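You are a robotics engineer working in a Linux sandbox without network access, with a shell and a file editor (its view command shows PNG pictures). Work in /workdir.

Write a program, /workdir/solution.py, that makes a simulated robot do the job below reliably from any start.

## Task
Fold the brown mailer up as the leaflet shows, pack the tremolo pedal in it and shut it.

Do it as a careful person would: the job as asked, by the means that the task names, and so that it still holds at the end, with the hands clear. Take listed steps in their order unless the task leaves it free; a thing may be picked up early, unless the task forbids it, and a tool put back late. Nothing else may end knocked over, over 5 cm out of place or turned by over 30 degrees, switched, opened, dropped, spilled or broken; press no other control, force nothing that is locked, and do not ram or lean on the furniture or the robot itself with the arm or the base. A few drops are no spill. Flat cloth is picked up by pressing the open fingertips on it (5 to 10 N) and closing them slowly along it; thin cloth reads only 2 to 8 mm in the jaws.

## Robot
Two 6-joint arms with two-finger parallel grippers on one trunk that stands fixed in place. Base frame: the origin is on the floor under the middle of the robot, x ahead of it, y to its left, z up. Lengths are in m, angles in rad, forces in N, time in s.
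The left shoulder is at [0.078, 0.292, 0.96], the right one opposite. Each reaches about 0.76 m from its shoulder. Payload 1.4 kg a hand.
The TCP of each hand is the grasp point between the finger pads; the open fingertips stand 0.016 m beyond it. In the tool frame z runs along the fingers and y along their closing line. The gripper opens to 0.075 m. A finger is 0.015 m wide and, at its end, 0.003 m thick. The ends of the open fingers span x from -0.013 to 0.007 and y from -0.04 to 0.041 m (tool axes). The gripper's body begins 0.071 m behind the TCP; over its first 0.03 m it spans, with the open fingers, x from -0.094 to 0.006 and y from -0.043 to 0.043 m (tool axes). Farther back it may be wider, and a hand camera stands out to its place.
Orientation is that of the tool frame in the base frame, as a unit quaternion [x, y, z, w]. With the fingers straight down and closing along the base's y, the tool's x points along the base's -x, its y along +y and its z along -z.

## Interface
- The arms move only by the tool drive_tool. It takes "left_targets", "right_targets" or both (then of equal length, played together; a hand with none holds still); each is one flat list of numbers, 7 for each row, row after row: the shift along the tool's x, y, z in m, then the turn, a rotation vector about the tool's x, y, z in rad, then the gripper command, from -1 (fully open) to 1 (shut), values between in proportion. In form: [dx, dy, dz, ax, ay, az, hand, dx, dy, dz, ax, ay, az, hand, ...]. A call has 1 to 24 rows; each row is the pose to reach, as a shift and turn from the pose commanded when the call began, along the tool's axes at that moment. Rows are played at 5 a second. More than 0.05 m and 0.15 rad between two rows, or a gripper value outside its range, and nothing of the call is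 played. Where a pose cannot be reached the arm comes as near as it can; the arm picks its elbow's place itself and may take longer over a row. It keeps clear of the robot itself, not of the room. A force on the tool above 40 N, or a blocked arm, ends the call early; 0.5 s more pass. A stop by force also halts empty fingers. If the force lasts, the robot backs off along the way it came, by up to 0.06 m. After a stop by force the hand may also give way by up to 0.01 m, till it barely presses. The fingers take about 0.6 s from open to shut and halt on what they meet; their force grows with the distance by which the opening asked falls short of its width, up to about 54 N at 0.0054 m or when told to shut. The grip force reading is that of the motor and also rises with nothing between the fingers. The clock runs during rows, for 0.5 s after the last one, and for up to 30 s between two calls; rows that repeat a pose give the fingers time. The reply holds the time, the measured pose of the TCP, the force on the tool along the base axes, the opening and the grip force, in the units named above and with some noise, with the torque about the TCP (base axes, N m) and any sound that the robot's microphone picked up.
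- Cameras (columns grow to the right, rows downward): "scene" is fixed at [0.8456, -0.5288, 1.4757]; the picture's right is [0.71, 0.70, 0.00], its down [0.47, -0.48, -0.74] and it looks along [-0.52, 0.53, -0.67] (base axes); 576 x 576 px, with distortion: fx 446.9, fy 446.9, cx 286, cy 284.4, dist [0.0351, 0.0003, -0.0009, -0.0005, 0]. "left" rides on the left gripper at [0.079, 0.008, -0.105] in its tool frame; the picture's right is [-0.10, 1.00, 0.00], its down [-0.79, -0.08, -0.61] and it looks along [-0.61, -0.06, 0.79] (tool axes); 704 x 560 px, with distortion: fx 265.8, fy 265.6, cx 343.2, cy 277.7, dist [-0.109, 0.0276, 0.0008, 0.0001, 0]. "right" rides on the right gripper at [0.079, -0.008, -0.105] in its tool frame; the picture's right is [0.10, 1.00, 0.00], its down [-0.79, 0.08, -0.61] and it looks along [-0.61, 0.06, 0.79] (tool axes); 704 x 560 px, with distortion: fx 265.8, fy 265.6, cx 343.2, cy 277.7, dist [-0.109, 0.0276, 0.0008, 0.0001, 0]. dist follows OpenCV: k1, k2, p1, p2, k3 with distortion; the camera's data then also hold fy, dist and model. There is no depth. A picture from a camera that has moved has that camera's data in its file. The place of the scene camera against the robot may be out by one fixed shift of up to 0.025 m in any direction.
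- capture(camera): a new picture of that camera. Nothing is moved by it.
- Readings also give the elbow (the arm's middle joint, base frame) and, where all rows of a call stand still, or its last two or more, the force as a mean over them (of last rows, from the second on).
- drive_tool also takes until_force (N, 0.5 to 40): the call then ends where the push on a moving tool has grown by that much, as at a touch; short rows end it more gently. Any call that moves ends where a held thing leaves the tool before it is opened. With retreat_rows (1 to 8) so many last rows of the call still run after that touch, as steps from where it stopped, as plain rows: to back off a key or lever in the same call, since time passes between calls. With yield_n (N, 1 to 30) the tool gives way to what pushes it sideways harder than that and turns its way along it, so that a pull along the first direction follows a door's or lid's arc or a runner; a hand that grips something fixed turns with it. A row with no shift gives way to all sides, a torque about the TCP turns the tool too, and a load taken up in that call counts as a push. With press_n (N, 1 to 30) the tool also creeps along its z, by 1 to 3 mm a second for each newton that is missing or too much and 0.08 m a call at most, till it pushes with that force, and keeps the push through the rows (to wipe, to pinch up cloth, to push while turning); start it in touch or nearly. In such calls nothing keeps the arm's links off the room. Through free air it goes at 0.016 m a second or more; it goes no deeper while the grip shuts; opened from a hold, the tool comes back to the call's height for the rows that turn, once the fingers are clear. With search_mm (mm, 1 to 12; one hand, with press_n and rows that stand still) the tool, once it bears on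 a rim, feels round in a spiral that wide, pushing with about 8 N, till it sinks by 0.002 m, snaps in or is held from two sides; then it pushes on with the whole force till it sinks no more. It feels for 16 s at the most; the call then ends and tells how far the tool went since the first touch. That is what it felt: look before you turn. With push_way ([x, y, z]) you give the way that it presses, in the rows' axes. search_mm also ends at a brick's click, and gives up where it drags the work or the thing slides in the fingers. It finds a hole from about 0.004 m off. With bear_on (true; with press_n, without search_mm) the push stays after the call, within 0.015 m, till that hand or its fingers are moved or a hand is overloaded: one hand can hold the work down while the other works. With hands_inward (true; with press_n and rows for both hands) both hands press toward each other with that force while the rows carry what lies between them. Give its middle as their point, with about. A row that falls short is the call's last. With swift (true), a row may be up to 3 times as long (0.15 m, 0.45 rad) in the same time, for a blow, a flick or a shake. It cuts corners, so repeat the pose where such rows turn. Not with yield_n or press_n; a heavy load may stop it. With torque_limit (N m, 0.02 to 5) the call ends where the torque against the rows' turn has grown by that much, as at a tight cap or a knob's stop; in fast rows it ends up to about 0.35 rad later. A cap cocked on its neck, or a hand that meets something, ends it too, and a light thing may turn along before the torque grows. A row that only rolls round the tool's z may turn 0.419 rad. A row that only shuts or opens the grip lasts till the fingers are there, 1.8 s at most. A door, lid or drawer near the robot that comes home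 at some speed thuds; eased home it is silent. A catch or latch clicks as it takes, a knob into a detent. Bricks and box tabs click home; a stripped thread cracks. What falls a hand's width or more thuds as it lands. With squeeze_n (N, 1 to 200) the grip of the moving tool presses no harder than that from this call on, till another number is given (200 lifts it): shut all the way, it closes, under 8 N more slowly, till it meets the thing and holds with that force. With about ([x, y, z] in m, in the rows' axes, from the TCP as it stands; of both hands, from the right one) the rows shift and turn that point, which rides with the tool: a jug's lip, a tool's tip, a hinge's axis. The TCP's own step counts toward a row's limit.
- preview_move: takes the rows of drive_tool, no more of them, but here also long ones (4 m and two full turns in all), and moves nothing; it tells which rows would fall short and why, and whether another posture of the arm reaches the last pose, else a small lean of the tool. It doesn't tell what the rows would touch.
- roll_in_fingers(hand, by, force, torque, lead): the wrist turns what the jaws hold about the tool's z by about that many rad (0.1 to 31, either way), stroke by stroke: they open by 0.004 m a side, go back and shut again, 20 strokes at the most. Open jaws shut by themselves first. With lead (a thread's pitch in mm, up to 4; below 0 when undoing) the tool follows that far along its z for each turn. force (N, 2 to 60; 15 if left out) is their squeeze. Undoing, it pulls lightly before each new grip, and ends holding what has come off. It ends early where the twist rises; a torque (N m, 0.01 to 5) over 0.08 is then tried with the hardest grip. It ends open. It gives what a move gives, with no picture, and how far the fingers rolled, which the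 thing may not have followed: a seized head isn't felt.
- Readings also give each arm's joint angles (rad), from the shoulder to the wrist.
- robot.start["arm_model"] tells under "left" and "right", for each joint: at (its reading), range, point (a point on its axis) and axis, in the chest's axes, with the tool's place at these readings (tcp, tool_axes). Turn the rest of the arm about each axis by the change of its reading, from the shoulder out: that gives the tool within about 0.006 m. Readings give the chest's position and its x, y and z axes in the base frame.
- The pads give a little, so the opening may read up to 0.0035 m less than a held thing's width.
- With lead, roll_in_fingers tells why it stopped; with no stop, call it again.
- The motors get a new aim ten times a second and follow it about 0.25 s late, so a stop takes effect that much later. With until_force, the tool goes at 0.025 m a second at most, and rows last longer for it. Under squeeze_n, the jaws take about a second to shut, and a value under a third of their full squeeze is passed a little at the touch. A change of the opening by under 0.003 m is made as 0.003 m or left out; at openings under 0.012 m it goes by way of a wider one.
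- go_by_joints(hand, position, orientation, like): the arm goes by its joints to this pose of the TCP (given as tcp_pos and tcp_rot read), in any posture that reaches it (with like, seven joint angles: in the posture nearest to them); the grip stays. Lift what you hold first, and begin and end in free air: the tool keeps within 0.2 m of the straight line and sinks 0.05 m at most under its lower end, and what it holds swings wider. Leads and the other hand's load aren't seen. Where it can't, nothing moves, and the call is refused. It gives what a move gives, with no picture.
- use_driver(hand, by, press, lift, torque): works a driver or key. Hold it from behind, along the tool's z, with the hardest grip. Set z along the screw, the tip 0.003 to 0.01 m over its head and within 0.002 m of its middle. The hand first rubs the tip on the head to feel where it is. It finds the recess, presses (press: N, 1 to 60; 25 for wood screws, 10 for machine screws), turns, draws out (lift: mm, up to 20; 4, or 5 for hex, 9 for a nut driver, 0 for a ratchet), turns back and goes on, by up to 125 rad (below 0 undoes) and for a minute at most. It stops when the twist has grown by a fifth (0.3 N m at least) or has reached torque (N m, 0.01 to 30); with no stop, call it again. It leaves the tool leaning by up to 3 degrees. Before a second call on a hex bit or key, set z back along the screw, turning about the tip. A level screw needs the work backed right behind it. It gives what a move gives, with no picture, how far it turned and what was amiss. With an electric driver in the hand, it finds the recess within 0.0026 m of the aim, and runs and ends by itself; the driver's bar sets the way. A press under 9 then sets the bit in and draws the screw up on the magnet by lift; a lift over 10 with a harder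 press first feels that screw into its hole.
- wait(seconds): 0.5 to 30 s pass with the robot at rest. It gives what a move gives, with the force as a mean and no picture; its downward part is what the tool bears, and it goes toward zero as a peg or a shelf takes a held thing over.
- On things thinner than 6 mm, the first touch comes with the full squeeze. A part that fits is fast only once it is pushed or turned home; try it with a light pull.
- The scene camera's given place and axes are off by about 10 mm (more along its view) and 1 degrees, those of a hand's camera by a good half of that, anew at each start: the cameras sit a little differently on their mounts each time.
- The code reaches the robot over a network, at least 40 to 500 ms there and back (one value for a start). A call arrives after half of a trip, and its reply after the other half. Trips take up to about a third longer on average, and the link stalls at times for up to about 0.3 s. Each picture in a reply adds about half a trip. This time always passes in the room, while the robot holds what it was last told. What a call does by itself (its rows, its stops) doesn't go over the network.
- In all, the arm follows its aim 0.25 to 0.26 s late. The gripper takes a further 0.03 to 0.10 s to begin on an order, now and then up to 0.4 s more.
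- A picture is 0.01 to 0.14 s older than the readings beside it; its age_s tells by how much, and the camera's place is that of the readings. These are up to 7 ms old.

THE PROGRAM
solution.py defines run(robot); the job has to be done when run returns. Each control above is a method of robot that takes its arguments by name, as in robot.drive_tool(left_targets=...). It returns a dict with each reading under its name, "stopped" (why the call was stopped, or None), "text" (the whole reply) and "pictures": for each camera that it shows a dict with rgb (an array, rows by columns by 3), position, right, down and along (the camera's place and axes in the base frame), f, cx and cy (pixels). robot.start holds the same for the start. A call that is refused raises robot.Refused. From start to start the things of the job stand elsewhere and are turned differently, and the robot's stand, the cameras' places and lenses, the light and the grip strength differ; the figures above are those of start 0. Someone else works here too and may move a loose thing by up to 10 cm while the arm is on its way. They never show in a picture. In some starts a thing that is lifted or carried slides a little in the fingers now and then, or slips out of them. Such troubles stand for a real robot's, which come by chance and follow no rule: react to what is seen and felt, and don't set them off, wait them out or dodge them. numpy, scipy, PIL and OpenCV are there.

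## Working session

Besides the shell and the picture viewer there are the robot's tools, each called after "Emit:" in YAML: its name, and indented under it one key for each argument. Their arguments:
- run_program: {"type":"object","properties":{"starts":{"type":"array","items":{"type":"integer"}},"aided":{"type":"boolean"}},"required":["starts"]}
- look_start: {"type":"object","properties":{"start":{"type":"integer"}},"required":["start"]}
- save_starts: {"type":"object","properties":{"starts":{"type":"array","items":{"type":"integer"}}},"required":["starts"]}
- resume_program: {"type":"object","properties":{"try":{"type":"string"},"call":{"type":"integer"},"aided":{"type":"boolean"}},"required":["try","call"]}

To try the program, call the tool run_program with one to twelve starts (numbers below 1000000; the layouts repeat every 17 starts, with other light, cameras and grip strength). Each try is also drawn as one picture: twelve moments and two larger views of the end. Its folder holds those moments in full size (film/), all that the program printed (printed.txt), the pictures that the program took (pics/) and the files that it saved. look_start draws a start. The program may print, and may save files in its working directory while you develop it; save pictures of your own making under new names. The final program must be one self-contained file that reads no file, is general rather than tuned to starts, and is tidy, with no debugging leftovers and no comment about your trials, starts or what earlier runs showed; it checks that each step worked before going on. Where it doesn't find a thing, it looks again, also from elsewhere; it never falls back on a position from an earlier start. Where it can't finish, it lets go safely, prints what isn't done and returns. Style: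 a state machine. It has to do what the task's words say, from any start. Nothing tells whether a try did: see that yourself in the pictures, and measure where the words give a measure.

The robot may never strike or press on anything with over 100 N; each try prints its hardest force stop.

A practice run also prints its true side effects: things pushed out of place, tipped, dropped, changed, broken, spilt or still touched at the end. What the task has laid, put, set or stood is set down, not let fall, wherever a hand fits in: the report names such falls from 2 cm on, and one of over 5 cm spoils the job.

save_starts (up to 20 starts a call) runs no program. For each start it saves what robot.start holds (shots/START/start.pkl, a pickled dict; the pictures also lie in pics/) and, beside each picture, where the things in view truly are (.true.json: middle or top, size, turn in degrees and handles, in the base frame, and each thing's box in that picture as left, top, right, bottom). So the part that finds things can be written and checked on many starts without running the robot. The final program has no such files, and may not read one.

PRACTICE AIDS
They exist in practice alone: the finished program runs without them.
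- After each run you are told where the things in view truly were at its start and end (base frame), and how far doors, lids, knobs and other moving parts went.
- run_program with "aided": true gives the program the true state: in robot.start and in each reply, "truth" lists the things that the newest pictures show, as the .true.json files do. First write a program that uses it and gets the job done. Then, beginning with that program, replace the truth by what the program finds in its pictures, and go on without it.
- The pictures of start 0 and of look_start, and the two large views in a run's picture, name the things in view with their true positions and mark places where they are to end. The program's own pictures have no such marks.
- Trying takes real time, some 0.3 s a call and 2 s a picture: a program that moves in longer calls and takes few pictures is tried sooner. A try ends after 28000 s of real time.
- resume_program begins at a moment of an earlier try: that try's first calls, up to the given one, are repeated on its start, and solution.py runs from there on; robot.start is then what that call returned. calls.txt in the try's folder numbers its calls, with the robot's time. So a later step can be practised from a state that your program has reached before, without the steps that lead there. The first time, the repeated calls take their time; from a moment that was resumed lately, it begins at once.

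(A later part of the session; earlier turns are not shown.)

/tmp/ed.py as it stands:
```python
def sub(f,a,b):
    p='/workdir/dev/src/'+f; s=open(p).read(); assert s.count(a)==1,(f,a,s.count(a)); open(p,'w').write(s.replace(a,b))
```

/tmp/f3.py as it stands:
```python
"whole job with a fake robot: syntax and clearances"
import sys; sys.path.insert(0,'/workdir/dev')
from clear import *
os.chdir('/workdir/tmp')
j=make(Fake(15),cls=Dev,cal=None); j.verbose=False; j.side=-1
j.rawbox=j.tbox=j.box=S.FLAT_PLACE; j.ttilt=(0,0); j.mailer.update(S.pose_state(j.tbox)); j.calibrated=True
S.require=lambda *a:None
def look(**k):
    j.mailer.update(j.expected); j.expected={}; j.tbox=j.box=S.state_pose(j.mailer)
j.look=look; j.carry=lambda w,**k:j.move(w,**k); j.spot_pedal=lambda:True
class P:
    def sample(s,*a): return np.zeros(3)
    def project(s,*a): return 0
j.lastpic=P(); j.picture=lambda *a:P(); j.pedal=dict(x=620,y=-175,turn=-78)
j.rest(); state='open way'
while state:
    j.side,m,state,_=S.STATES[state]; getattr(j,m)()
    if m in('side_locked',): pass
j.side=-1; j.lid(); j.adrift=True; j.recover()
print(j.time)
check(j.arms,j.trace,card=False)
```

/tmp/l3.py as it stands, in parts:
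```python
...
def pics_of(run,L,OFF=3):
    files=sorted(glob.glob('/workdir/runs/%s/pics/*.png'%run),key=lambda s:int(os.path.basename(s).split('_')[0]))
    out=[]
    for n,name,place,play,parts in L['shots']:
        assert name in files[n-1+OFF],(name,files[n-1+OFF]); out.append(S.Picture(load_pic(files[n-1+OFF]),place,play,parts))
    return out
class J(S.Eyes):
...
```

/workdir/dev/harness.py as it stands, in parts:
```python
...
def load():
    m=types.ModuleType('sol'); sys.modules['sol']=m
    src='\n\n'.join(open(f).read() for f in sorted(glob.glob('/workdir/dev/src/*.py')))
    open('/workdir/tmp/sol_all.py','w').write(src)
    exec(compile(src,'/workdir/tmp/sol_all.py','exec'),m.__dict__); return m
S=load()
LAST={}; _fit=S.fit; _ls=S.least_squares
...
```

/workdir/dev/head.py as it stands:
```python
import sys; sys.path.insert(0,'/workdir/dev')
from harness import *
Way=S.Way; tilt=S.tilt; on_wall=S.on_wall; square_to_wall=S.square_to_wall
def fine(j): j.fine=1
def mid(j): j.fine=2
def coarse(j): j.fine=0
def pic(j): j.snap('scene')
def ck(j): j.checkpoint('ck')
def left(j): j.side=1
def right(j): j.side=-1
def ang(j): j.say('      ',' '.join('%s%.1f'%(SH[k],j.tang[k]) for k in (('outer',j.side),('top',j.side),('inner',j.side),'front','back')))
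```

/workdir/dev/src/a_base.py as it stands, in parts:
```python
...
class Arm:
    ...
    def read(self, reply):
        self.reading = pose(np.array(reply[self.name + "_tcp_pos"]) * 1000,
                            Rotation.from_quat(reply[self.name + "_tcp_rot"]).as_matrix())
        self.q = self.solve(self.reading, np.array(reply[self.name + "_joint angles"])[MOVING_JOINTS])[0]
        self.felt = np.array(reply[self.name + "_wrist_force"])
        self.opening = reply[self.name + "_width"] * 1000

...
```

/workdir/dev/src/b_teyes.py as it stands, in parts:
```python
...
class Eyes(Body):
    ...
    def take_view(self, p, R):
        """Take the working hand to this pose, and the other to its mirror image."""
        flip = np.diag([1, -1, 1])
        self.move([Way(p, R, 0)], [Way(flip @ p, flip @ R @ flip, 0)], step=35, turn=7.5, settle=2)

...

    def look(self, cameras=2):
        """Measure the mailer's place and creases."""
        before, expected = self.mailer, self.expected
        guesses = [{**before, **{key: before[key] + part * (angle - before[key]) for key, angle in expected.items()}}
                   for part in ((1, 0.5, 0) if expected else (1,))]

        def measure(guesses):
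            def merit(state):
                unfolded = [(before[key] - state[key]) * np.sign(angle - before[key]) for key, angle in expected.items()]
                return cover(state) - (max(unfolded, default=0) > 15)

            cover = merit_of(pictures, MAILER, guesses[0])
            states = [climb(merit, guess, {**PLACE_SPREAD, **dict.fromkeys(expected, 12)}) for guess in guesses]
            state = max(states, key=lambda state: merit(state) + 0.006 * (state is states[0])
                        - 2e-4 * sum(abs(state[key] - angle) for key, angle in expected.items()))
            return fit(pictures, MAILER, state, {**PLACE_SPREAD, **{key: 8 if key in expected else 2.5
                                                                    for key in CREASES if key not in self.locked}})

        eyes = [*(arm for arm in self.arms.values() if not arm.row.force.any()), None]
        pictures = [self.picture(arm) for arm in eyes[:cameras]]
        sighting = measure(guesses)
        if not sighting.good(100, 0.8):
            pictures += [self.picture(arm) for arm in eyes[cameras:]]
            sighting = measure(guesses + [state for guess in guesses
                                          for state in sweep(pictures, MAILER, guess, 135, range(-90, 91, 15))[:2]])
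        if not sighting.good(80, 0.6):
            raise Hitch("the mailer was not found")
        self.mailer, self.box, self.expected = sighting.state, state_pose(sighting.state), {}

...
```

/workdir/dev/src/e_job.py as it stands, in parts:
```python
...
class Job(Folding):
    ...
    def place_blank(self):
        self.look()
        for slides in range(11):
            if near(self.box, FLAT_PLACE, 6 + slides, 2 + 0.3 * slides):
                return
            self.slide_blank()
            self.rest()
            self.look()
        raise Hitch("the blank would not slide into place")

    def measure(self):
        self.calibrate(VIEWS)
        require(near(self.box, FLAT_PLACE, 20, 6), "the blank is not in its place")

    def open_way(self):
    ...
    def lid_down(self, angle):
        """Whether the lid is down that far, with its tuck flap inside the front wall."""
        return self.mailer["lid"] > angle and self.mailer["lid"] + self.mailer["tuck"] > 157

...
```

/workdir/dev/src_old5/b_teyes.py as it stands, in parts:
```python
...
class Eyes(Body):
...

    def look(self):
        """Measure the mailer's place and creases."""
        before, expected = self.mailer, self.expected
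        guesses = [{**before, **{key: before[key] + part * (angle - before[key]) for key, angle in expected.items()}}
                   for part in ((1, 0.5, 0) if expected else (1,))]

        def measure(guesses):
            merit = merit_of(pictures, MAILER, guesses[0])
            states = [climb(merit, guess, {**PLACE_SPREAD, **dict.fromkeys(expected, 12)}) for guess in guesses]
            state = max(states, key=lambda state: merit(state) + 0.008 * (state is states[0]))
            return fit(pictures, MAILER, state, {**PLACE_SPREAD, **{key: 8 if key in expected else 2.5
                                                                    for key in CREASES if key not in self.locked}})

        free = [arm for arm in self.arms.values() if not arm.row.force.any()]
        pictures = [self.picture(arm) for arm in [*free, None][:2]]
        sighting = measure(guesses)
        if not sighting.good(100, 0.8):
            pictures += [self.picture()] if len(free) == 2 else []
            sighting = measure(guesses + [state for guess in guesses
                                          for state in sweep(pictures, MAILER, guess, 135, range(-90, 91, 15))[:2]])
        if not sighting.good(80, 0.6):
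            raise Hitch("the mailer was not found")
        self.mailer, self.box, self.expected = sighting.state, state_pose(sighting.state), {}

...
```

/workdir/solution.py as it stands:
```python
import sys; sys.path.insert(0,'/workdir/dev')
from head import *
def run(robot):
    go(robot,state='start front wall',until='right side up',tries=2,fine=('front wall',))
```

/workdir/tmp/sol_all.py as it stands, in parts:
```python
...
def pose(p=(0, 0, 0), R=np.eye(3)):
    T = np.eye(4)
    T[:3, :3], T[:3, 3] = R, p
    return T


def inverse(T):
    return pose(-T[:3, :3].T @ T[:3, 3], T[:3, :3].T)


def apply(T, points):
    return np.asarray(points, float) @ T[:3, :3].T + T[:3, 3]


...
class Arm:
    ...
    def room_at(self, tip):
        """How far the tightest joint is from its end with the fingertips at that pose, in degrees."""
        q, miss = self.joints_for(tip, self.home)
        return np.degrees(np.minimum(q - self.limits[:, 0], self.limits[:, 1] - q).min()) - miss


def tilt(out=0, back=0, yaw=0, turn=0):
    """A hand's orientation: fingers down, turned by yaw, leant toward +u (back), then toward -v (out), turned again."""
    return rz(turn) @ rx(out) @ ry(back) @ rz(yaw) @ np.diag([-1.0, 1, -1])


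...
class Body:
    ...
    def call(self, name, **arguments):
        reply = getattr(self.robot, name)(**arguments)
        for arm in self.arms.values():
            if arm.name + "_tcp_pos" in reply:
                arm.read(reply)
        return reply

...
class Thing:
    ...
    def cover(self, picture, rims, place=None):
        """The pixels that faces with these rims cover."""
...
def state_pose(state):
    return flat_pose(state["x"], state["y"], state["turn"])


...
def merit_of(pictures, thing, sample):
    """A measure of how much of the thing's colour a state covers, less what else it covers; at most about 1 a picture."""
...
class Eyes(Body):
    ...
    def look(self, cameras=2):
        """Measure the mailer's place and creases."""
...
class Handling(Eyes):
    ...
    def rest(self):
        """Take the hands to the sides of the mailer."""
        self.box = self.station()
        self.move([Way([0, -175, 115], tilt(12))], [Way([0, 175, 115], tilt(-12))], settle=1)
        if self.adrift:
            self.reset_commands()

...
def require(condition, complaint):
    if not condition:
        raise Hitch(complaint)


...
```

```bash
cd /workdir; python3 /tmp/l3.py 087_start55 28; cat /tmp/l1.py
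```

```text
1.7948848956628911 1.822425602448376 {'lid': (-1, 90), 'tuck': (40, 90)}
405 0.9204545454545454 93.94499788602873 88.4
366 0.9481865284974094 71.33087851011237 -14.630582754404173
import sys; sys.path.insert(0,'/workdir/dev'); sys.path.insert(0,'/tmp')
from harness import *
from util import load_pic
def pics_of(run,L):
    files=sorted(glob.glob('/workdir/runs/%s/pics/*.png'%run),key=lambda s:int(os.path.basename(s).split('_')[0]))
    return [S.Picture(load_pic(files[n-1+OFF]),place,play,parts) for n,name,place,play,parts in L['shots']],[os.path.basename(files[n-1+OFF]) for n,*_ in L['shots']],[x[1] for x in L['shots']]
OFF=3
class J(S.Eyes):
    def __init__(s,pics,L):
        s.pics=list(pics); s.mailer=dict(L['before']); s.box=S.state_pose(s.mailer); s.locked=L['locked']
        n=sum(x[1]!='scene' for x in L['shots'][:2])
        s.arms={k:types.SimpleNamespace(row=types.SimpleNamespace(force=np.array([k>=n]))) for k in (0,1)}
    def picture(s,*a): return s.pics.pop(0) if len(s.pics)>1 else s.pics[0]
_fit=S.fit; last=[None]
def fit(*a): last[0]=_fit(*a); return last[0]
S.fit=fit
def redo(run,i,L):
    pics,f,n=pics_of(run,L); assert all(a.split('_')[1][:-4]==b for a,b in zip(f,n)),(f,n)
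    j=J(pics,L); t=time.process_time()
    try: j.look(L['expected']); ok=1
    except S.Hitch: ok=0
    T={**dict.fromkeys(S.CREASES,0),**L['truth']}; D=S.inverse(S.state_pose(T))@S.state_pose(j.mailer)
    print(run[4:],i,L['tag'][:9],'' if ok else 'FAIL',last[0].hits,'%.2f'%last[0].share,np.round([D[0,3],D[1,3],S.heading(D)]).astype(int).tolist(),' '.join('%s%d/%d'%(SH[k],round(j.mailer[k]),round(T[k])) for k in (L['expected'] or {})),'%.1fs'%(time.process_time()-t))
    return j,pics
if __name__=='__main__':
    for run in sys.argv[1:]:
        for i,L in enumerate(pickle.load(open('/workdir/runs/%s/looks.pkl'%run,'rb'))):
            if L['expected']: redo(run,i,L)
```

View /tmp/a.png

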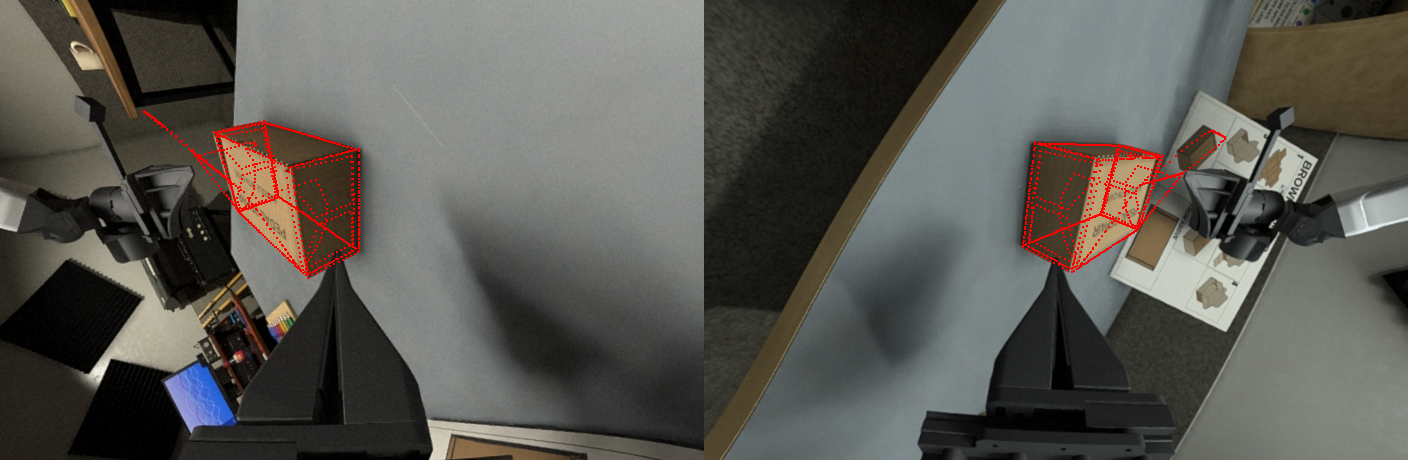

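```bash
cd /workdir; cat > /tmp/l5.py <<'E'
import sys; sys.path.insert(0,'/tmp')
from l3 import *
_climb=S.climb
def climb(m,st,sp):
    r=_climb(m,st,sp); print('  climb',round(st['lid']),round(st['tuck']),'%.4f'%m(st),'->',round(r['lid']),round(r['tuck']),'%.4f'%m(r),[round(r[k]-st[k],1) for k in ('x','y','turn')]); return r
S.climb=climb
run='087_start55'; LL=pickle.load(open('/workdir/runs/%s/looks.pkl'%run,'rb')); L=LL[28]
pics=pics_of(run,L); sc=pics_of(run,LL[29])[-1]
for n in (2,3):
    j=J(pics+[sc],L); j.look(n); print(n,LAST['fit'].hits,LAST['fit'].share,j.mailer['lid'],j.mailer['tuck'])
E
python3 /tmp/l5.py
```

```text
  climb 90 90 1.6364 -> 87 90 1.7796 [np.float64(0.0), np.float64(-8.0), np.float64(-5.2)]
  climb 44 65 1.6213 -> 47 59 1.7514 [np.float64(0.0), np.float64(-8.0), np.float64(-5.2)]
  climb -1 40 1.3111 -> 59 28 1.8047 [np.float64(0.0), np.float64(-8.0), np.float64(-5.2)]
2 359 0.9111675126903553 63.14685291127089 11.249310048568734
  climb 90 90 1.6425 -> 87 90 1.8084 [np.float64(0.0), np.float64(-6.0), np.float64(-5.2)]
  climb 44 65 1.6274 -> 47 59 1.7785 [np.float64(0.0), np.float64(-8.0), np.float64(-5.2)]
  climb -1 40 1.3172 -> 59 28 1.8340 [np.float64(0.0), np.float64(-6.0), np.float64(-5.2)]
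3 420 0.9251101321585903 62.948359457623546 11.81784623063334
```

```bash
cd /workdir; cat > /tmp/v1.py <<'E'
import sys; sys.path.insert(0,'/tmp')
from l3 import *
run='087_start55'; LL=pickle.load(open('/workdir/runs/%s/looks.pkl'%run,'rb')); L=LL[28]
p=pics_of(run,L)[1]; arms,_=pickle.load(open('/workdir/runs/%s/trace.pkl'%run,'rb')); arm=arms[-1]
T={**dict.fromkeys(S.CREASES,0),**L['truth']}; T.update(x=420,y=20,turn=0); box=S.state_pose(T)
for pos,R in [((-10,-155,80),(52,)),((0,-175,115),(12,)),((-30,-170,120),(38,0,90)),((0,-165,75),(55,0,90)),((0,-150,60),(62,0,90)),((0,-160,70),(60,0,45)),((-10,-160,70),(58,0,120,-15)),((20,-160,80),(50,0,90))]:
    place=box@S.pose(pos,S.tilt(*R))@S.inverse(S.TIP)@arm.mount
    c=lambda l,t:S.MAILER.cover(p,S.MAILER.rim({**T,'lid':l,'tuck':t})[:1],place)>0
    c0=c(91,88)
    print(pos,R,'cam',np.round(S.apply(S.inverse(box),place[:3,3])),'room %.0f'%arm.room_at(box@S.pose(pos,S.tilt(*R))),'area',c0.sum(),[int((c(l,t)&~c0).sum()) for l,t in ((86,88),(82,88),(75,90),(65,95),(59,28),(63,11),(47,59),(30,60))])
E
python3 /tmp/v1.py
```

```text
(-10, -155, 80) (52,) cam [ -95. -261.  147.] room 38 area 13251 [17, 186, 570, 1066, 2485, 2062, 4269, 6014]
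(0, -175, 115) (12,) cam [ -85. -213.  235.] room 30 area 18775 [40, 314, 931, 1455, 8965, 8853, 7074, 8697]
(-30, -170, 120) (38, 0, 90) cam [ -18. -314.  166.] room 46 area 8974 [10, 115, 337, 704, 1774, 1793, 1714, 1803]
(0, -165, 75) (55, 0, 90) cam [  12. -316.   77.] room 35 area 8059 [129, 375, 818, 1421, 1756, 1295, 2889, 3895]
(0, -150, 60) (62, 0, 90) cam [  12. -300.   43.] room 28 area 8852 [148, 512, 1157, 2035, 2972, 2447, 4086, 4866]
(0, -160, 70) (60, 0, 45) cam [ -52. -302.   73.] room 30 area 8619 [84, 274, 918, 1818, 2925, 2546, 3946, 5396]
(-10, -160, 70) (58, 0, 120, -15) cam [   4. -311.   78.] room 38 area 8404 [120, 360, 788, 1401, 1784, 1276, 2966, 4110]
(20, -160, 80) (50, 0, 90) cam [  32. -310.   95.] room 40 area 8585 [141, 426, 943, 1624, 1727, 1653, 2731, 3433]
```

```bash
cd /workdir; cat > /tmp/l6.py <<'E'
import sys; sys.path.insert(0,'/tmp')
from l3 import *
_climb=S.climb
def climb(m,st,sp):
    r=_climb(m,st,sp); print('  climb',round(st['lid']),round(st['tuck']),'%.4f'%m(st),'->',round(r['lid']),round(r['tuck']),'%.4f'%m(r)); return r
S.climb=climb
run='087_start55'; LL=pickle.load(open('/workdir/runs/%s/looks.pkl'%run,'rb')); L=LL[28]
a=pics_of(run,L); b=pics_of(run,LL[29]); print([s[1] for s in L['shots']],[s[1] for s in LL[29]['shots']])
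for pics in ([b[0],a[1]],[a[0],b[1]],b[:2]):
    j=J(pics,L); j.look(); print(LAST['fit'].hits,LAST['fit'].share,j.mailer['lid'],j.mailer['tuck'])
E
python3 /tmp/l6.py
```

```text
['left', 'right'] ['left', 'right', 'scene']
  climb 90 90 1.6663 -> 90 90 1.8184
  climb 44 65 1.5988 -> 38 77 1.7830
  climb -1 40 1.0071 -> 38 37 1.7858
408 0.9147982062780269 86.71867746779425 90.0
  climb 90 90 1.6414 -> 84 90 1.7968
  climb 44 65 1.3186 -> 86 101 1.7975
  climb -1 40 1.0777 -> 23 37 1.4829
429 0.9839449541284404 85.56024553445297 88.38756102362709
  climb 90 90 1.6712 -> 90 90 1.8353
  climb 44 65 1.2961 -> 86 101 1.8355
  climb -1 40 0.7737 -> 38 25 1.5817
413 0.9560185185185185 97.92949392432945 90.0
```

```bash
cd /workdir; for d in runs/0[6-9]*; do l=$(grep -E "look#.* L[0-9]+/[0-9]+" $d/log.txt 2>/dev/null | grep -E "L[0-9]+/[5-9][0-9]" | sed -E 's/.*(look#[0-9]+ [0-9]+ [0-9.]+).*( L[0-9]+\/[0-9]+)( T-?[0-9]+\/[0-9]+)?.*/\1\2\3/' | tr '\n' ';'); [ -n "$l" ] && echo "$(basename $d) $l"; done | cut -c1-170; for o in dev/src_old*; do echo $o; grep -A16 "def lid(self" $o/e_job.py | grep -E "take_view|look"; done
```

```text
079_start3 look#31 465 0.90 L96/91 T81/89;
080_start17 look#30 306 0.87 L82/80 T102/98;look#32 242 0.81 L85/92 T102/88;look#33 331 0.87 L86/90 T102/89;look#34 242 0.81 L85/92 T102/88;look#35 332 0.86 L86/91 T102/8
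080_start18 look#31 385 0.97 L98/91 T90/88;
080_start28 look#29 430 0.92 L85/91 T90/88;look#30 454 0.92 L85/91;look#31 259 0.88 L84/92;look#32 472 0.91 L85/90;look#33 297 0.89 L84/92;look#34 483 0.93 L85/91;
082_start34 look#26 430 0.92 L105/92 T76/88;look#27 387 0.97 L106/92 T76/88;look#28 395 0.97 L107/92 T76/88;look#29 395 0.98 L108/92 T76/88;
082_start36 look#33 497 0.93 L88/92 T88/88;
082_start37 look#28 463 0.93 L88/92 T90/88;
082_start39 look#27 460 0.91 L88/92 T90/88;
082_start43 look#28 446 0.92 L106/91 T75/88;look#29 400 0.94 L106/91 T75/88;look#30 390 0.99 L107/91 T75/88;look#31 391 0.99 L108/91 T75/88;
082_start46 look#35 468 0.89 L87/91 T90/89;
082_start47 look#25 444 0.90 L87/91 T89/88;
082_start48 look#30 428 0.94 L87/91 T89/88;
082_start49 look#27 467 0.91 L88/91;
082_start50 look#29 454 0.91 L87/91 T90/88;
087_start51 look#26 464 0.92 L88/92 T86/88;
087_start54 look#28 456 0.94 L95/91 T81/88;
087_start55 look#28 365 0.95 L71/91 T-14/88;look#29 357 0.77 L71/91 T-14/88;look#30 355 0.78 L71/91 T-14/88;look#31 368 0.79 L71/91 T-14/88;look#32 364 0.78 L71/91 T-14/8
087_start56 look#28 445 0.89 L89/92 T90/88;
087_start58 look#27 409 0.86 L87/91 T90/88;
087_start59 look#29 459 0.92 L87/91 T87/88;
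087_start60 look#27 457 0.97 L96/91 T81/88;
087_start62 look#26 431 0.90 L88/91 T90/88;
dev/src_old1
dev/src_old2
        self.look({"lid": 90, "tuck": 90})
dev/src_old3
        self.look({"lid": 90, "tuck": 90})
dev/src_old4
        self.take_view((-10, -155, 80), tilt(52))
        self.look()
dev/src_old5
        self.take_view((-10, -155, 80), tilt(52))
        self.look()grep: dev/src_old1/e_job.py: No such file or directory
```

```bash
cd /workdir; cat > /tmp/e1.py <<'E'
import sys; sys.path.insert(0,'/tmp')
from ed import sub
sub('b_teyes.py','''            def merit(state):
                unfolded = [(before[key] - state[key]) * np.sign(angle - before[key]) for key, angle in expected.items()]
                return cover(state) - (max(unfolded, default=0) > 15)

            cover = merit_of(pictures, MAILER, guesses[0])
''','''            merit = merit_of(pictures, MAILER, guesses[0])
''')
sub('b_teyes.py','def look(self, cameras=2):','def look(self):')
sub('b_teyes.py','eyes[:cameras]','eyes[:2]')
sub('b_teyes.py','eyes[cameras:]','eyes[2:]')
sub('e_job.py','''        self.rest()
        self.take_view((-10, -155, 80), tilt(52))
        self.call("wait", seconds=4)
        self.look(cameras=3)
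        require(self.lid_down(84), "the lid did not stay shut")
''','''        self.rest()
        self.look()
        self.take_view((-10, -155, 80), tilt(52))      # from low down, where a small gap shows
        self.call("wait", seconds=4)
        self.expected = {"lid": 90}
        self.look()
        require(self.lid_down(84), "the lid did not stay shut")
''')
E
python3 /tmp/e1.py; cat > /tmp/l6.py <<'E'
import sys; sys.path.insert(0,'/tmp')
from l3 import *
run='087_start55'; LL=pickle.load(open('/workdir/runs/%s/looks.pkl'%run,'rb')); L=LL[28]
a=pics_of(run,L); b=pics_of(run,LL[29])
j=J(b[:2],L); j.look(); print(LAST['fit'].hits,LAST['fit'].share,j.mailer['lid'],j.mailer['tuck'])
j.pics=list(a); j.expected={'lid':90}; j.look(); print(LAST['fit'].hits,LAST['fit'].share,j.mailer['lid'],j.mailer['tuck'])
E
python3 /tmp/l6.py; python3 /tmp/f3.py 2>&1 | tail -50
```

```text
413 0.9560185185185185 97.92949392432945 90.0
383 0.9364303178484108 86.79955967301943 90.0
668.6000000000003
9 lift_wing l.f11 leaflet -2; l.plate leaflet -4
15 start_back l.plate leaflet -11; l.m5 leaflet -12
16 start_back l.m5 leaflet -9; l.plate leaflet -11
17 raise_back l.plate leaflet -7
20 raise_back l.plate leaflet -7; l.m5 leaflet -16
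121 fold_ear l.plate leaflet -2; l.m5 leaflet -8
122 fold_ear l.plate leaflet -0; l.m5 leaflet -5
210 fold_tuck L.plate R.f11 11
216 close_lid cmd L.plate R.f11 8
```

```bash
cd /workdir; python3 - <<'E'
p='/workdir/dev/src/a_base.py'; s=open(p).read()
doc='''"""Fold the mailer as its leaflet shows, pack the pedal in it and shut it.

A state machine (STATES, at the end) takes the leaflet's steps in their order. The mailer is tracked by laying a model
of its panels on the pictures, and the same fit calibrates arms and cameras on the flat blank. The arms are soft, so a
push is made by commanding the pose that strains the joints by that force.

Lengths are in mm, angles in degrees, forces in N. The mailer's frame lies on the table under the middle of its base,
with u toward the lid and v to the left.
"""
'''
if not s.startswith('"""'): open(p,'w').write(doc+s)
E
cat > dev/install.sh <<'E'
#!/bin/bash
cd /workdir; python3 - <<'P'
import glob
open('/workdir/solution.py','w').write('\n\n'.join(open(f).read() for f in sorted(glob.glob('/workdir/dev/src/*.py'))))
P
python3 -c "import ast;ast.parse(open('/workdir/solution.py').read())"; wc solution.py; md5sum solution.py
E
chmod +x dev/install.sh; dev/install.sh; cp -r dev/src dev/src_old6
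```

```text
 1574  9297 78028 solution.py
23f367183b4c2d4824dfc24edac5d83b  solution.py
```

Emit:
run_program:
  starts: [63,66]
  aided: false

```text
start 63: the program ran to its end; ended at 891 s after 436 calls; force stops 1, the hardest at 40 N; side effects: none; picture: runs/096_start63/film.png
truly, at the start (base frame, m): brown mailer middle [0.301, 0.073, 0.741], turned -9.0 degrees; tremolo pedal middle [0.565, -0.128, 0.756], turned 162.0 degrees; brown mailer inside top [0.301, 0.077, 0.743], turned -9.0 degrees; brown mailer back wall middle [0.313, 0.148, 0.741], turned to -0.0 degrees (shut 90.0, open 0.0); brown mailer lid middle [0.325, 0.221, 0.741], turned to -0.0 degrees (shut 90.0, open 0.0); brown mailer left back ear middle [0.214, 0.162, 0.741], turned to 0.0 degrees (shut 90.0, open 0.0); brown mailer left lid wing middle [0.233, 0.235, 0.741], turned to 0.0 degrees (shut 90.0, open 0.0); brown mailer right back ear middle [0.411, 0.13, 0.741], turned to 0.0 degrees (shut 90.0, open 0.0); brown mailer left outer wall middle [0.19, 0.091, 0.741], turned to -0.0 degrees (shut 90.0, open 0.0); brown mailer right lid wing middle [0.416, 0.206, 0.741], turned to 0.0 degrees (shut 90.0, open 0.0); brown mailer tuck flap middle [0.336, 0.29, 0.741], turned to -0.0 degrees (shut 90.0, open 0.0); brown mailer left wall top middle [0.158, 0.097, 0.741], turned to -0.0 degrees (shut 90.0, open 0.0); brown mailer right outer wall middle [0.412, 0.055, 0.741], turned to -0.0 degrees (shut 90.0, open 0.0); brown mailer front wall middle [0.289, -0.001, 0.741], turned to 0.0 degrees (shut 90.0, open 0.0); brown mailer left inner wall middle [0.127, 0.102, 0.741], turned to -0.0 degrees (shut 90.0, open 0.0); brown mailer left front ear middle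 [0.19, 0.016, 0.741], turned to -0.0 degrees (shut 90.0, open 0.0)
truly, at the end (base frame, m): brown mailer middle [0.446, 0.018, 0.741], turned -92.0 degrees; brown mailer left wall top middle [0.449, 0.099, 0.8], turned to 81.5 degrees (shut 90.0, open 0.0); brown mailer right wall top middle [0.443, -0.062, 0.8], turned to 80.2 degrees (shut 90.0, open 0.0); brown mailer left outer wall middle [0.449, 0.102, 0.771], turned to 89.6 degrees (shut 90.0, open 0.0); brown mailer right outer wall middle [0.443, -0.065, 0.771], turned to 89.6 degrees (shut 90.0, open 0.0); brown mailer left inner wall middle [0.449, 0.095, 0.772], turned to 97.7 degrees (shut 90.0, open 0.0); brown mailer right inner wall middle [0.444, -0.058, 0.772], turned to 99.0 degrees (shut 90.0, open 0.0); brown mailer right lid wing middle [0.445, -0.054, 0.777], turned to 90.2 degrees (shut 90.0, open 0.0); brown mailer left front ear middle [0.422, 0.099, 0.769], turned to 89.4 degrees (shut 90.0, open 0.0); brown mailer lid middle [0.447, 0.018, 0.798], turned to 91.1 degrees (shut 90.0, open 0.0); brown mailer back wall middle [0.492, 0.017, 0.771], turned to 91.2 degrees (shut 90.0, open 0.0); brown mailer tuck flap middle [0.402, 0.02, 0.77], turned to 88.5 degrees (shut 90.0, open 0.0); brown mailer front wall middle [0.399, 0.02, 0.77], turned to 89.2 degrees (shut 90.0, open 0.0); mailer leaflet middle [0.582, 0.396, 0.873], turned -25.0 degrees; green mini plug middle [0.726, -0.098, 0.754], turned -45.0 degrees; green mini plug middle [0.751, -0.123, 0.754], turned -45.0 degrees
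truly, parts that move: brown mailer back wall turns from 90 (shut) to 0 (open) degrees: -0 at the start, -0.1 to 149 on the way, 91.2 at the end; brown mailer lid turns from 90 (shut) to 0 (open) degrees: -0 at the start, -7.1 to 91.5 on the way, 91.1 at the end; brown mailer left back ear turns from 90 (shut) to 0 (open) degrees: 0 at the start, -36.8 to 167.5 on the way, 89.4 at the end; brown mailer left lid wing turns from 90 (shut) to 0 (open) degrees: 0 at the start, -8.1 to 138.5 on the way, 90.6 at the end; brown mailer right back ear turns from 90 (shut) to 0 (open) degrees: 0 at the start, -36.8 to 162.5 on the way, 89.4 at the end; brown mailer left outer wall turns from 90 (shut) to 0 (open) degrees: -0 at the start, -0.2 to 90.5 on the way, 89.6 at the end; brown mailer right lid wing turns from 90 (shut) to 0 (open) degrees: 0 at the start, -6 to 135.9 on the way, 90.2 at the end; brown mailer tuck flap turns from 90 (shut) to 0 (open) degrees: -0 at the start, -0.6 to 135.3 on the way, 88.5 at the end
clear pedal: stopped in row 9 (right hand): the force on the tool changed by as much as was asked; the commanded pose now lies on the row's line, as far along as the tool got
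place blank: stopped in row 3 (right hand): the force on the tool passed its limit at 40 N (the readings are from after the stop); the commanded pose is now the measured one
The mailer is folded, packed and shut.

start 66: the program ran to its end; ended at 715 s after 298 calls; force stops 0; side effects: none; picture: runs/096_start66/film.png
truly, at the start (base frame, m): brown mailer middle [0.38, 0.055, 0.741], turned -80.0 degrees; tremolo pedal middle [0.605, -0.161, 0.756], turned 73.0 degrees; brown mailer inside top [0.384, 0.055, 0.743], turned -80.0 degrees; brown mailer left outer wall middle [0.361, 0.166, 0.741], turned to -0.0 degrees (shut 90.0, open 0.0); brown mailer left wall top middle [0.355, 0.198, 0.741], turned to -0.0 degrees (shut 90.0, open 0.0); brown mailer left inner wall middle [0.35, 0.229, 0.741], turned to -0.0 degrees (shut 90.0, open 0.0); brown mailer left front ear middle [0.29, 0.141, 0.741], turned to -0.0 degrees (shut 90.0, open 0.0); brown mailer left back ear middle [0.436, 0.166, 0.741], turned to 0.0 degrees (shut 90.0, open 0.0); brown mailer front wall middle [0.306, 0.042, 0.741], turned to 0.0 degrees (shut 90.0, open 0.0); brown mailer back wall middle [0.454, 0.068, 0.741], turned to -0.0 degrees (shut 90.0, open 0.0); brown mailer left lid wing middle [0.511, 0.172, 0.741], turned to 0.0 degrees (shut 90.0, open 0.0); brown mailer lid middle [0.527, 0.08, 0.741], turned to -0.0 degrees (shut 90.0, open 0.0); brown mailer right front ear middle [0.324, -0.056, 0.741], turned to -0.0 degrees (shut 90.0, open 0.0); brown mailer right outer wall middle [0.399, -0.056, 0.741], turned to -0.0 degrees (shut 90.0, open 0.0); brown mailer right back ear middle [0.469, -0.031, 0.741], turned to 0.0 degrees (shut 90.0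, open 0.0); brown mailer tuck flap middle [0.596, 0.092, 0.741], turned to -0.0 degrees (shut 90.0, open 0.0)
truly, at the end (base frame, m): brown mailer middle [0.441, 0.017, 0.741], turned -95.0 degrees; brown mailer left wall top middle [0.448, 0.097, 0.8], turned to 81.7 degrees (shut 90.0, open 0.0); brown mailer right wall top middle [0.434, -0.063, 0.8], turned to 82.9 degrees (shut 90.0, open 0.0); brown mailer left outer wall middle [0.448, 0.1, 0.771], turned to 89.6 degrees (shut 90.0, open 0.0); brown mailer right outer wall middle [0.433, -0.066, 0.771], turned to 89.6 degrees (shut 90.0, open 0.0); brown mailer left inner wall middle [0.447, 0.093, 0.772], turned to 97.5 degrees (shut 90.0, open 0.0); brown mailer right inner wall middle [0.434, -0.059, 0.772], turned to 96.3 degrees (shut 90.0, open 0.0); brown mailer right lid wing middle [0.436, -0.055, 0.777], turned to 90.3 degrees (shut 90.0, open 0.0); brown mailer lid middle [0.441, 0.017, 0.797], turned to 91.3 degrees (shut 90.0, open 0.0); brown mailer back wall middle [0.486, 0.013, 0.771], turned to 91.3 degrees (shut 90.0, open 0.0); brown mailer tuck flap middle [0.397, 0.021, 0.77], turned to 88.2 degrees (shut 90.0, open 0.0); brown mailer front wall middle [0.394, 0.021, 0.77], turned to 89.2 degrees (shut 90.0, open 0.0); mailer leaflet middle [0.678, 0.336, 0.873], turned -55.0 degrees; green mini plug middle [0.761, -0.133, 0.754], turned -45.0 degrees; green mini plug middle [0.786, -0.158, 0.754], turned -45.0 degrees; yellow mini plug middle [0.81, -0.182, 0.754], turned -45.0 degrees
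truly, parts that move: brown mailer left outer wall turns from 90 (shut) to 0 (open) degrees: -0 at the start, -0 to 90.6 on the way, 89.6 at the end; brown mailer left wall top turns from 90 (shut) to 0 (open) degrees: -0 at the start, -0.3 to 99 on the way, 81.7 at the end; brown mailer left inner wall turns from 90 (shut) to 0 (open) degrees: -0 at the start, -0 to 111 on the way, 97.5 at the end; brown mailer left front ear turns from 90 (shut) to 0 (open) degrees: -0 at the start, -28.6 to 162.8 on the way, 89.4 at the end; brown mailer left back ear turns from 90 (shut) to 0 (open) degrees: 0 at the start, -36.9 to 168.3 on the way, 89.4 at the end; brown mailer front wall turns from 90 (shut) to 0 (open) degrees: 0 at the start, 0 to 147.1 on the way, 89.2 at the end; brown mailer back wall turns from 90 (shut) to 0 (open) degrees: -0 at the start, -0 to 149 on the way, 91.3 at the end; brown mailer left lid wing turns from 90 (shut) to 0 (open) degrees: 0 at the start, -8.4 to 139.1 on the way, 90.7 at the end
The mailer is folded, packed and shut.
```

View /workdir/runs/096_start63/film.png

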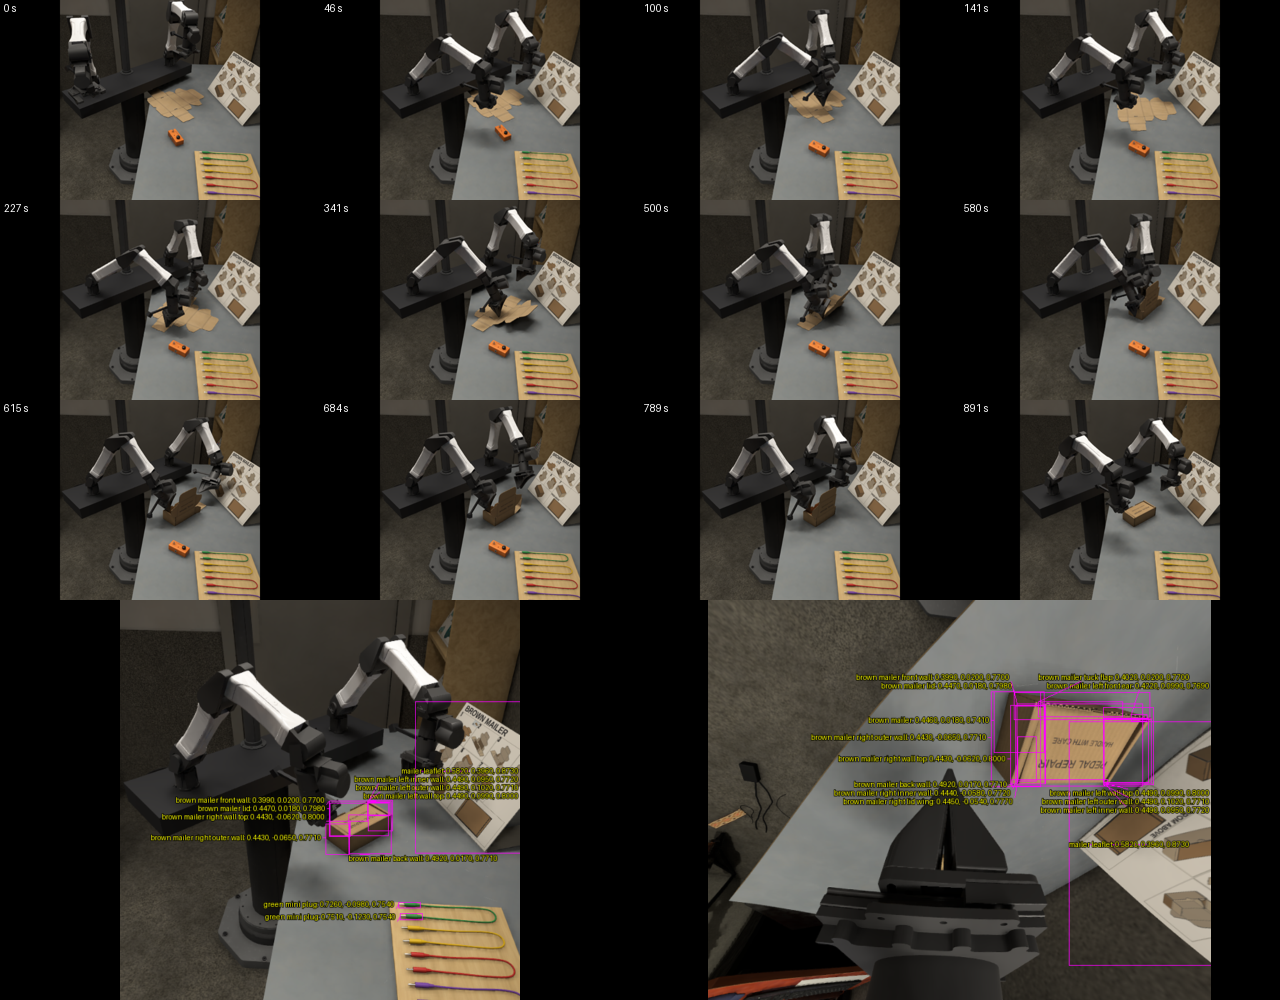

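```bash
cd /workdir; ls runs/096_start63; head -5 runs/096_start63/calls.txt | cut -c1-200; grep -n -i "stop" runs/096_start63/calls.txt | cut -c1-300
```

```text
calls.txt
film
film.png
pics
printed.txt
solution.py
1 3.3 s drive_tool
2 3.4 s capture
3 5.2 s capture
4 5.6 s capture
5 9.2 s drive_tool
```

```bash
cd /workdir; ls -la --time-style=full-iso runs/096_start63 runs/096_start66 | cut -c30-; ls -la --time-style=full-iso runs/096_start63/pics | sed -n '4p;$p' | cut -c30-; ls runs/096_start63/pics | wc -l; ls -la --time-style=full-iso runs/087_start55 | cut -c30-; grep "==" runs/087_start56/log.txt | cut -c1-60; uptime
```

```text
 4096 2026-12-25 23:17:43.027708622 +0000 .
 4096 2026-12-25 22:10:10.051708622 +0000 ..
 9515 1970-01-01 00:00:00.000000000 +0000 calls.txt
 4096 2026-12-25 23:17:42.859708622 +0000 film
74471 1970-01-01 00:00:00.000000000 +0000 film.png
12288 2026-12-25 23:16:12.872034906 +0000 pics
  388 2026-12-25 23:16:24.235708622 +0000 printed.txt
78028 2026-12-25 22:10:08.958880494 +0000 solution.py



 4096 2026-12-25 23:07:40.243708622 +0000 .
 4096 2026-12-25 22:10:10.051708622 +0000 ..
 6399 1970-01-01 00:00:00.000000000 +0000 calls.txt
 4096 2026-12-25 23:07:40.095708622 +0000 film
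57098 1970-01-01 00:00:00.000000000 +0000 film.png
12288 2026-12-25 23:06:33.520962728 +0000 pics
   39 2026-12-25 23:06:42.859708622 +0000 printed.txt
78028 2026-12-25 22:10:10.062936498 +0000 solution.py
75 1970-01-01 00:00:00.000000000 +0000 000_left.json
94 1970-01-01 00:00:00.000000000 +0000 482_right.png
232

 4096 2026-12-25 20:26:51.459708622 +0000 .
 4096 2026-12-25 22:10:10.051708622 +0000 ..
 8349 1970-01-01 00:00:00.000000000 +0000 calls.txt
 4096 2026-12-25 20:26:51.227708622 +0000 film
87139 1970-01-01 00:00:00.000000000 +0000 film.png
19845 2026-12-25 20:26:14.032972841 +0000 log.txt
64895 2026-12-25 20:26:14.135708622 +0000 looks.pkl
31773 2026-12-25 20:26:14.139708622 +0000 pedals.pkl
12288 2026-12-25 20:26:08.682578192 +0000 pics
    0 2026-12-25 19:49:35.108661948 +0000 printed.txt
   99 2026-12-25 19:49:34.376252496 +0000 solution.py
36664 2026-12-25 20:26:14.139708622 +0000 texts.txt
35144 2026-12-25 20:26:14.111708622 +0000 trace.pkl
== recovered call 19 t=29 wall=65 
== full survey call 48 t=64 wall=175 
== clear pedal call 64 t=91 wall=236 
== place blank call 115 t=174 wall=429 
== measure call 144 t=208 wall=529 
== open way call 155 t=236 wall=588 lw24
== back wall call 171 t=283 wall=702 B87 rbe-15 lbe-15 lw24
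== start front wall call 183 t=326 wall=788 F49 B72 rbe-11 l
== front wall call 198 t=364 wall=862 F87 rfe-14 lfe-14 B73 
== right ears call 216 t=410 wall=1010 F90 rfe93 lfe-14 B67 
== right side up call 229 t=440 wall=1113 F90 rfe93 lfe-14 r
== right side locked call 249 t=486 wall=1289 F90 rfe89 lfe-
== change hands call 262 t=502 wall=1342 F90 rfe89 lfe-14 ro
== left ears call 284 t=559 wall=1555 F90 rfe89 lfe93 ro90 B
== left side up call 297 t=589 wall=1678 F91 rfe89 lfe93 ro9
== left side locked call 313 t=623 wall=1797 F90 rfe89 lfe90
== free box call 322 t=636 wall=1824 F90 rfe89 lfe90 ro90 lo
== pack pedal call 343 t=677 wall=1899 F90 rfe89 lfe89 ro90 
== left wing call 355 t=705 wall=1984 F90 rfe89 lfe89 ro90 l
== free box again call 361 t=714 wall=2002 F90 rfe89 lfe89 r
== right wing call 373 t=743 wall=2090 F90 rfe89 lfe89 ro90 
== tuck call 378 t=757 wall=2149 F90 rfe89 lfe89 ro90 lo90 B
== lid call 401 t=807 wall=2262 F89 rfe89 lfe89 ro90 lo90 B9
 23:18:16 up 16:46,  0 users,  load average: 0.12, 0.07, 0.02
```

```bash
cd /workdir; cp solution.py tmp/solution_096.py; cat dev/w.sh; dev/w.sh <<'E'
def run(robot): go(robot,tries=4)
E
cat solution.py
```

```text
#!/bin/bash
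# w.sh : write solution.py from stdin with the dev header
(echo "import sys; sys.path.insert(0,'/workdir/dev')"; echo "from head import *"; cat) > /workdir/solution.py
import sys; sys.path.insert(0,'/workdir/dev')
from head import *
def run(robot): go(robot,tries=4)
```

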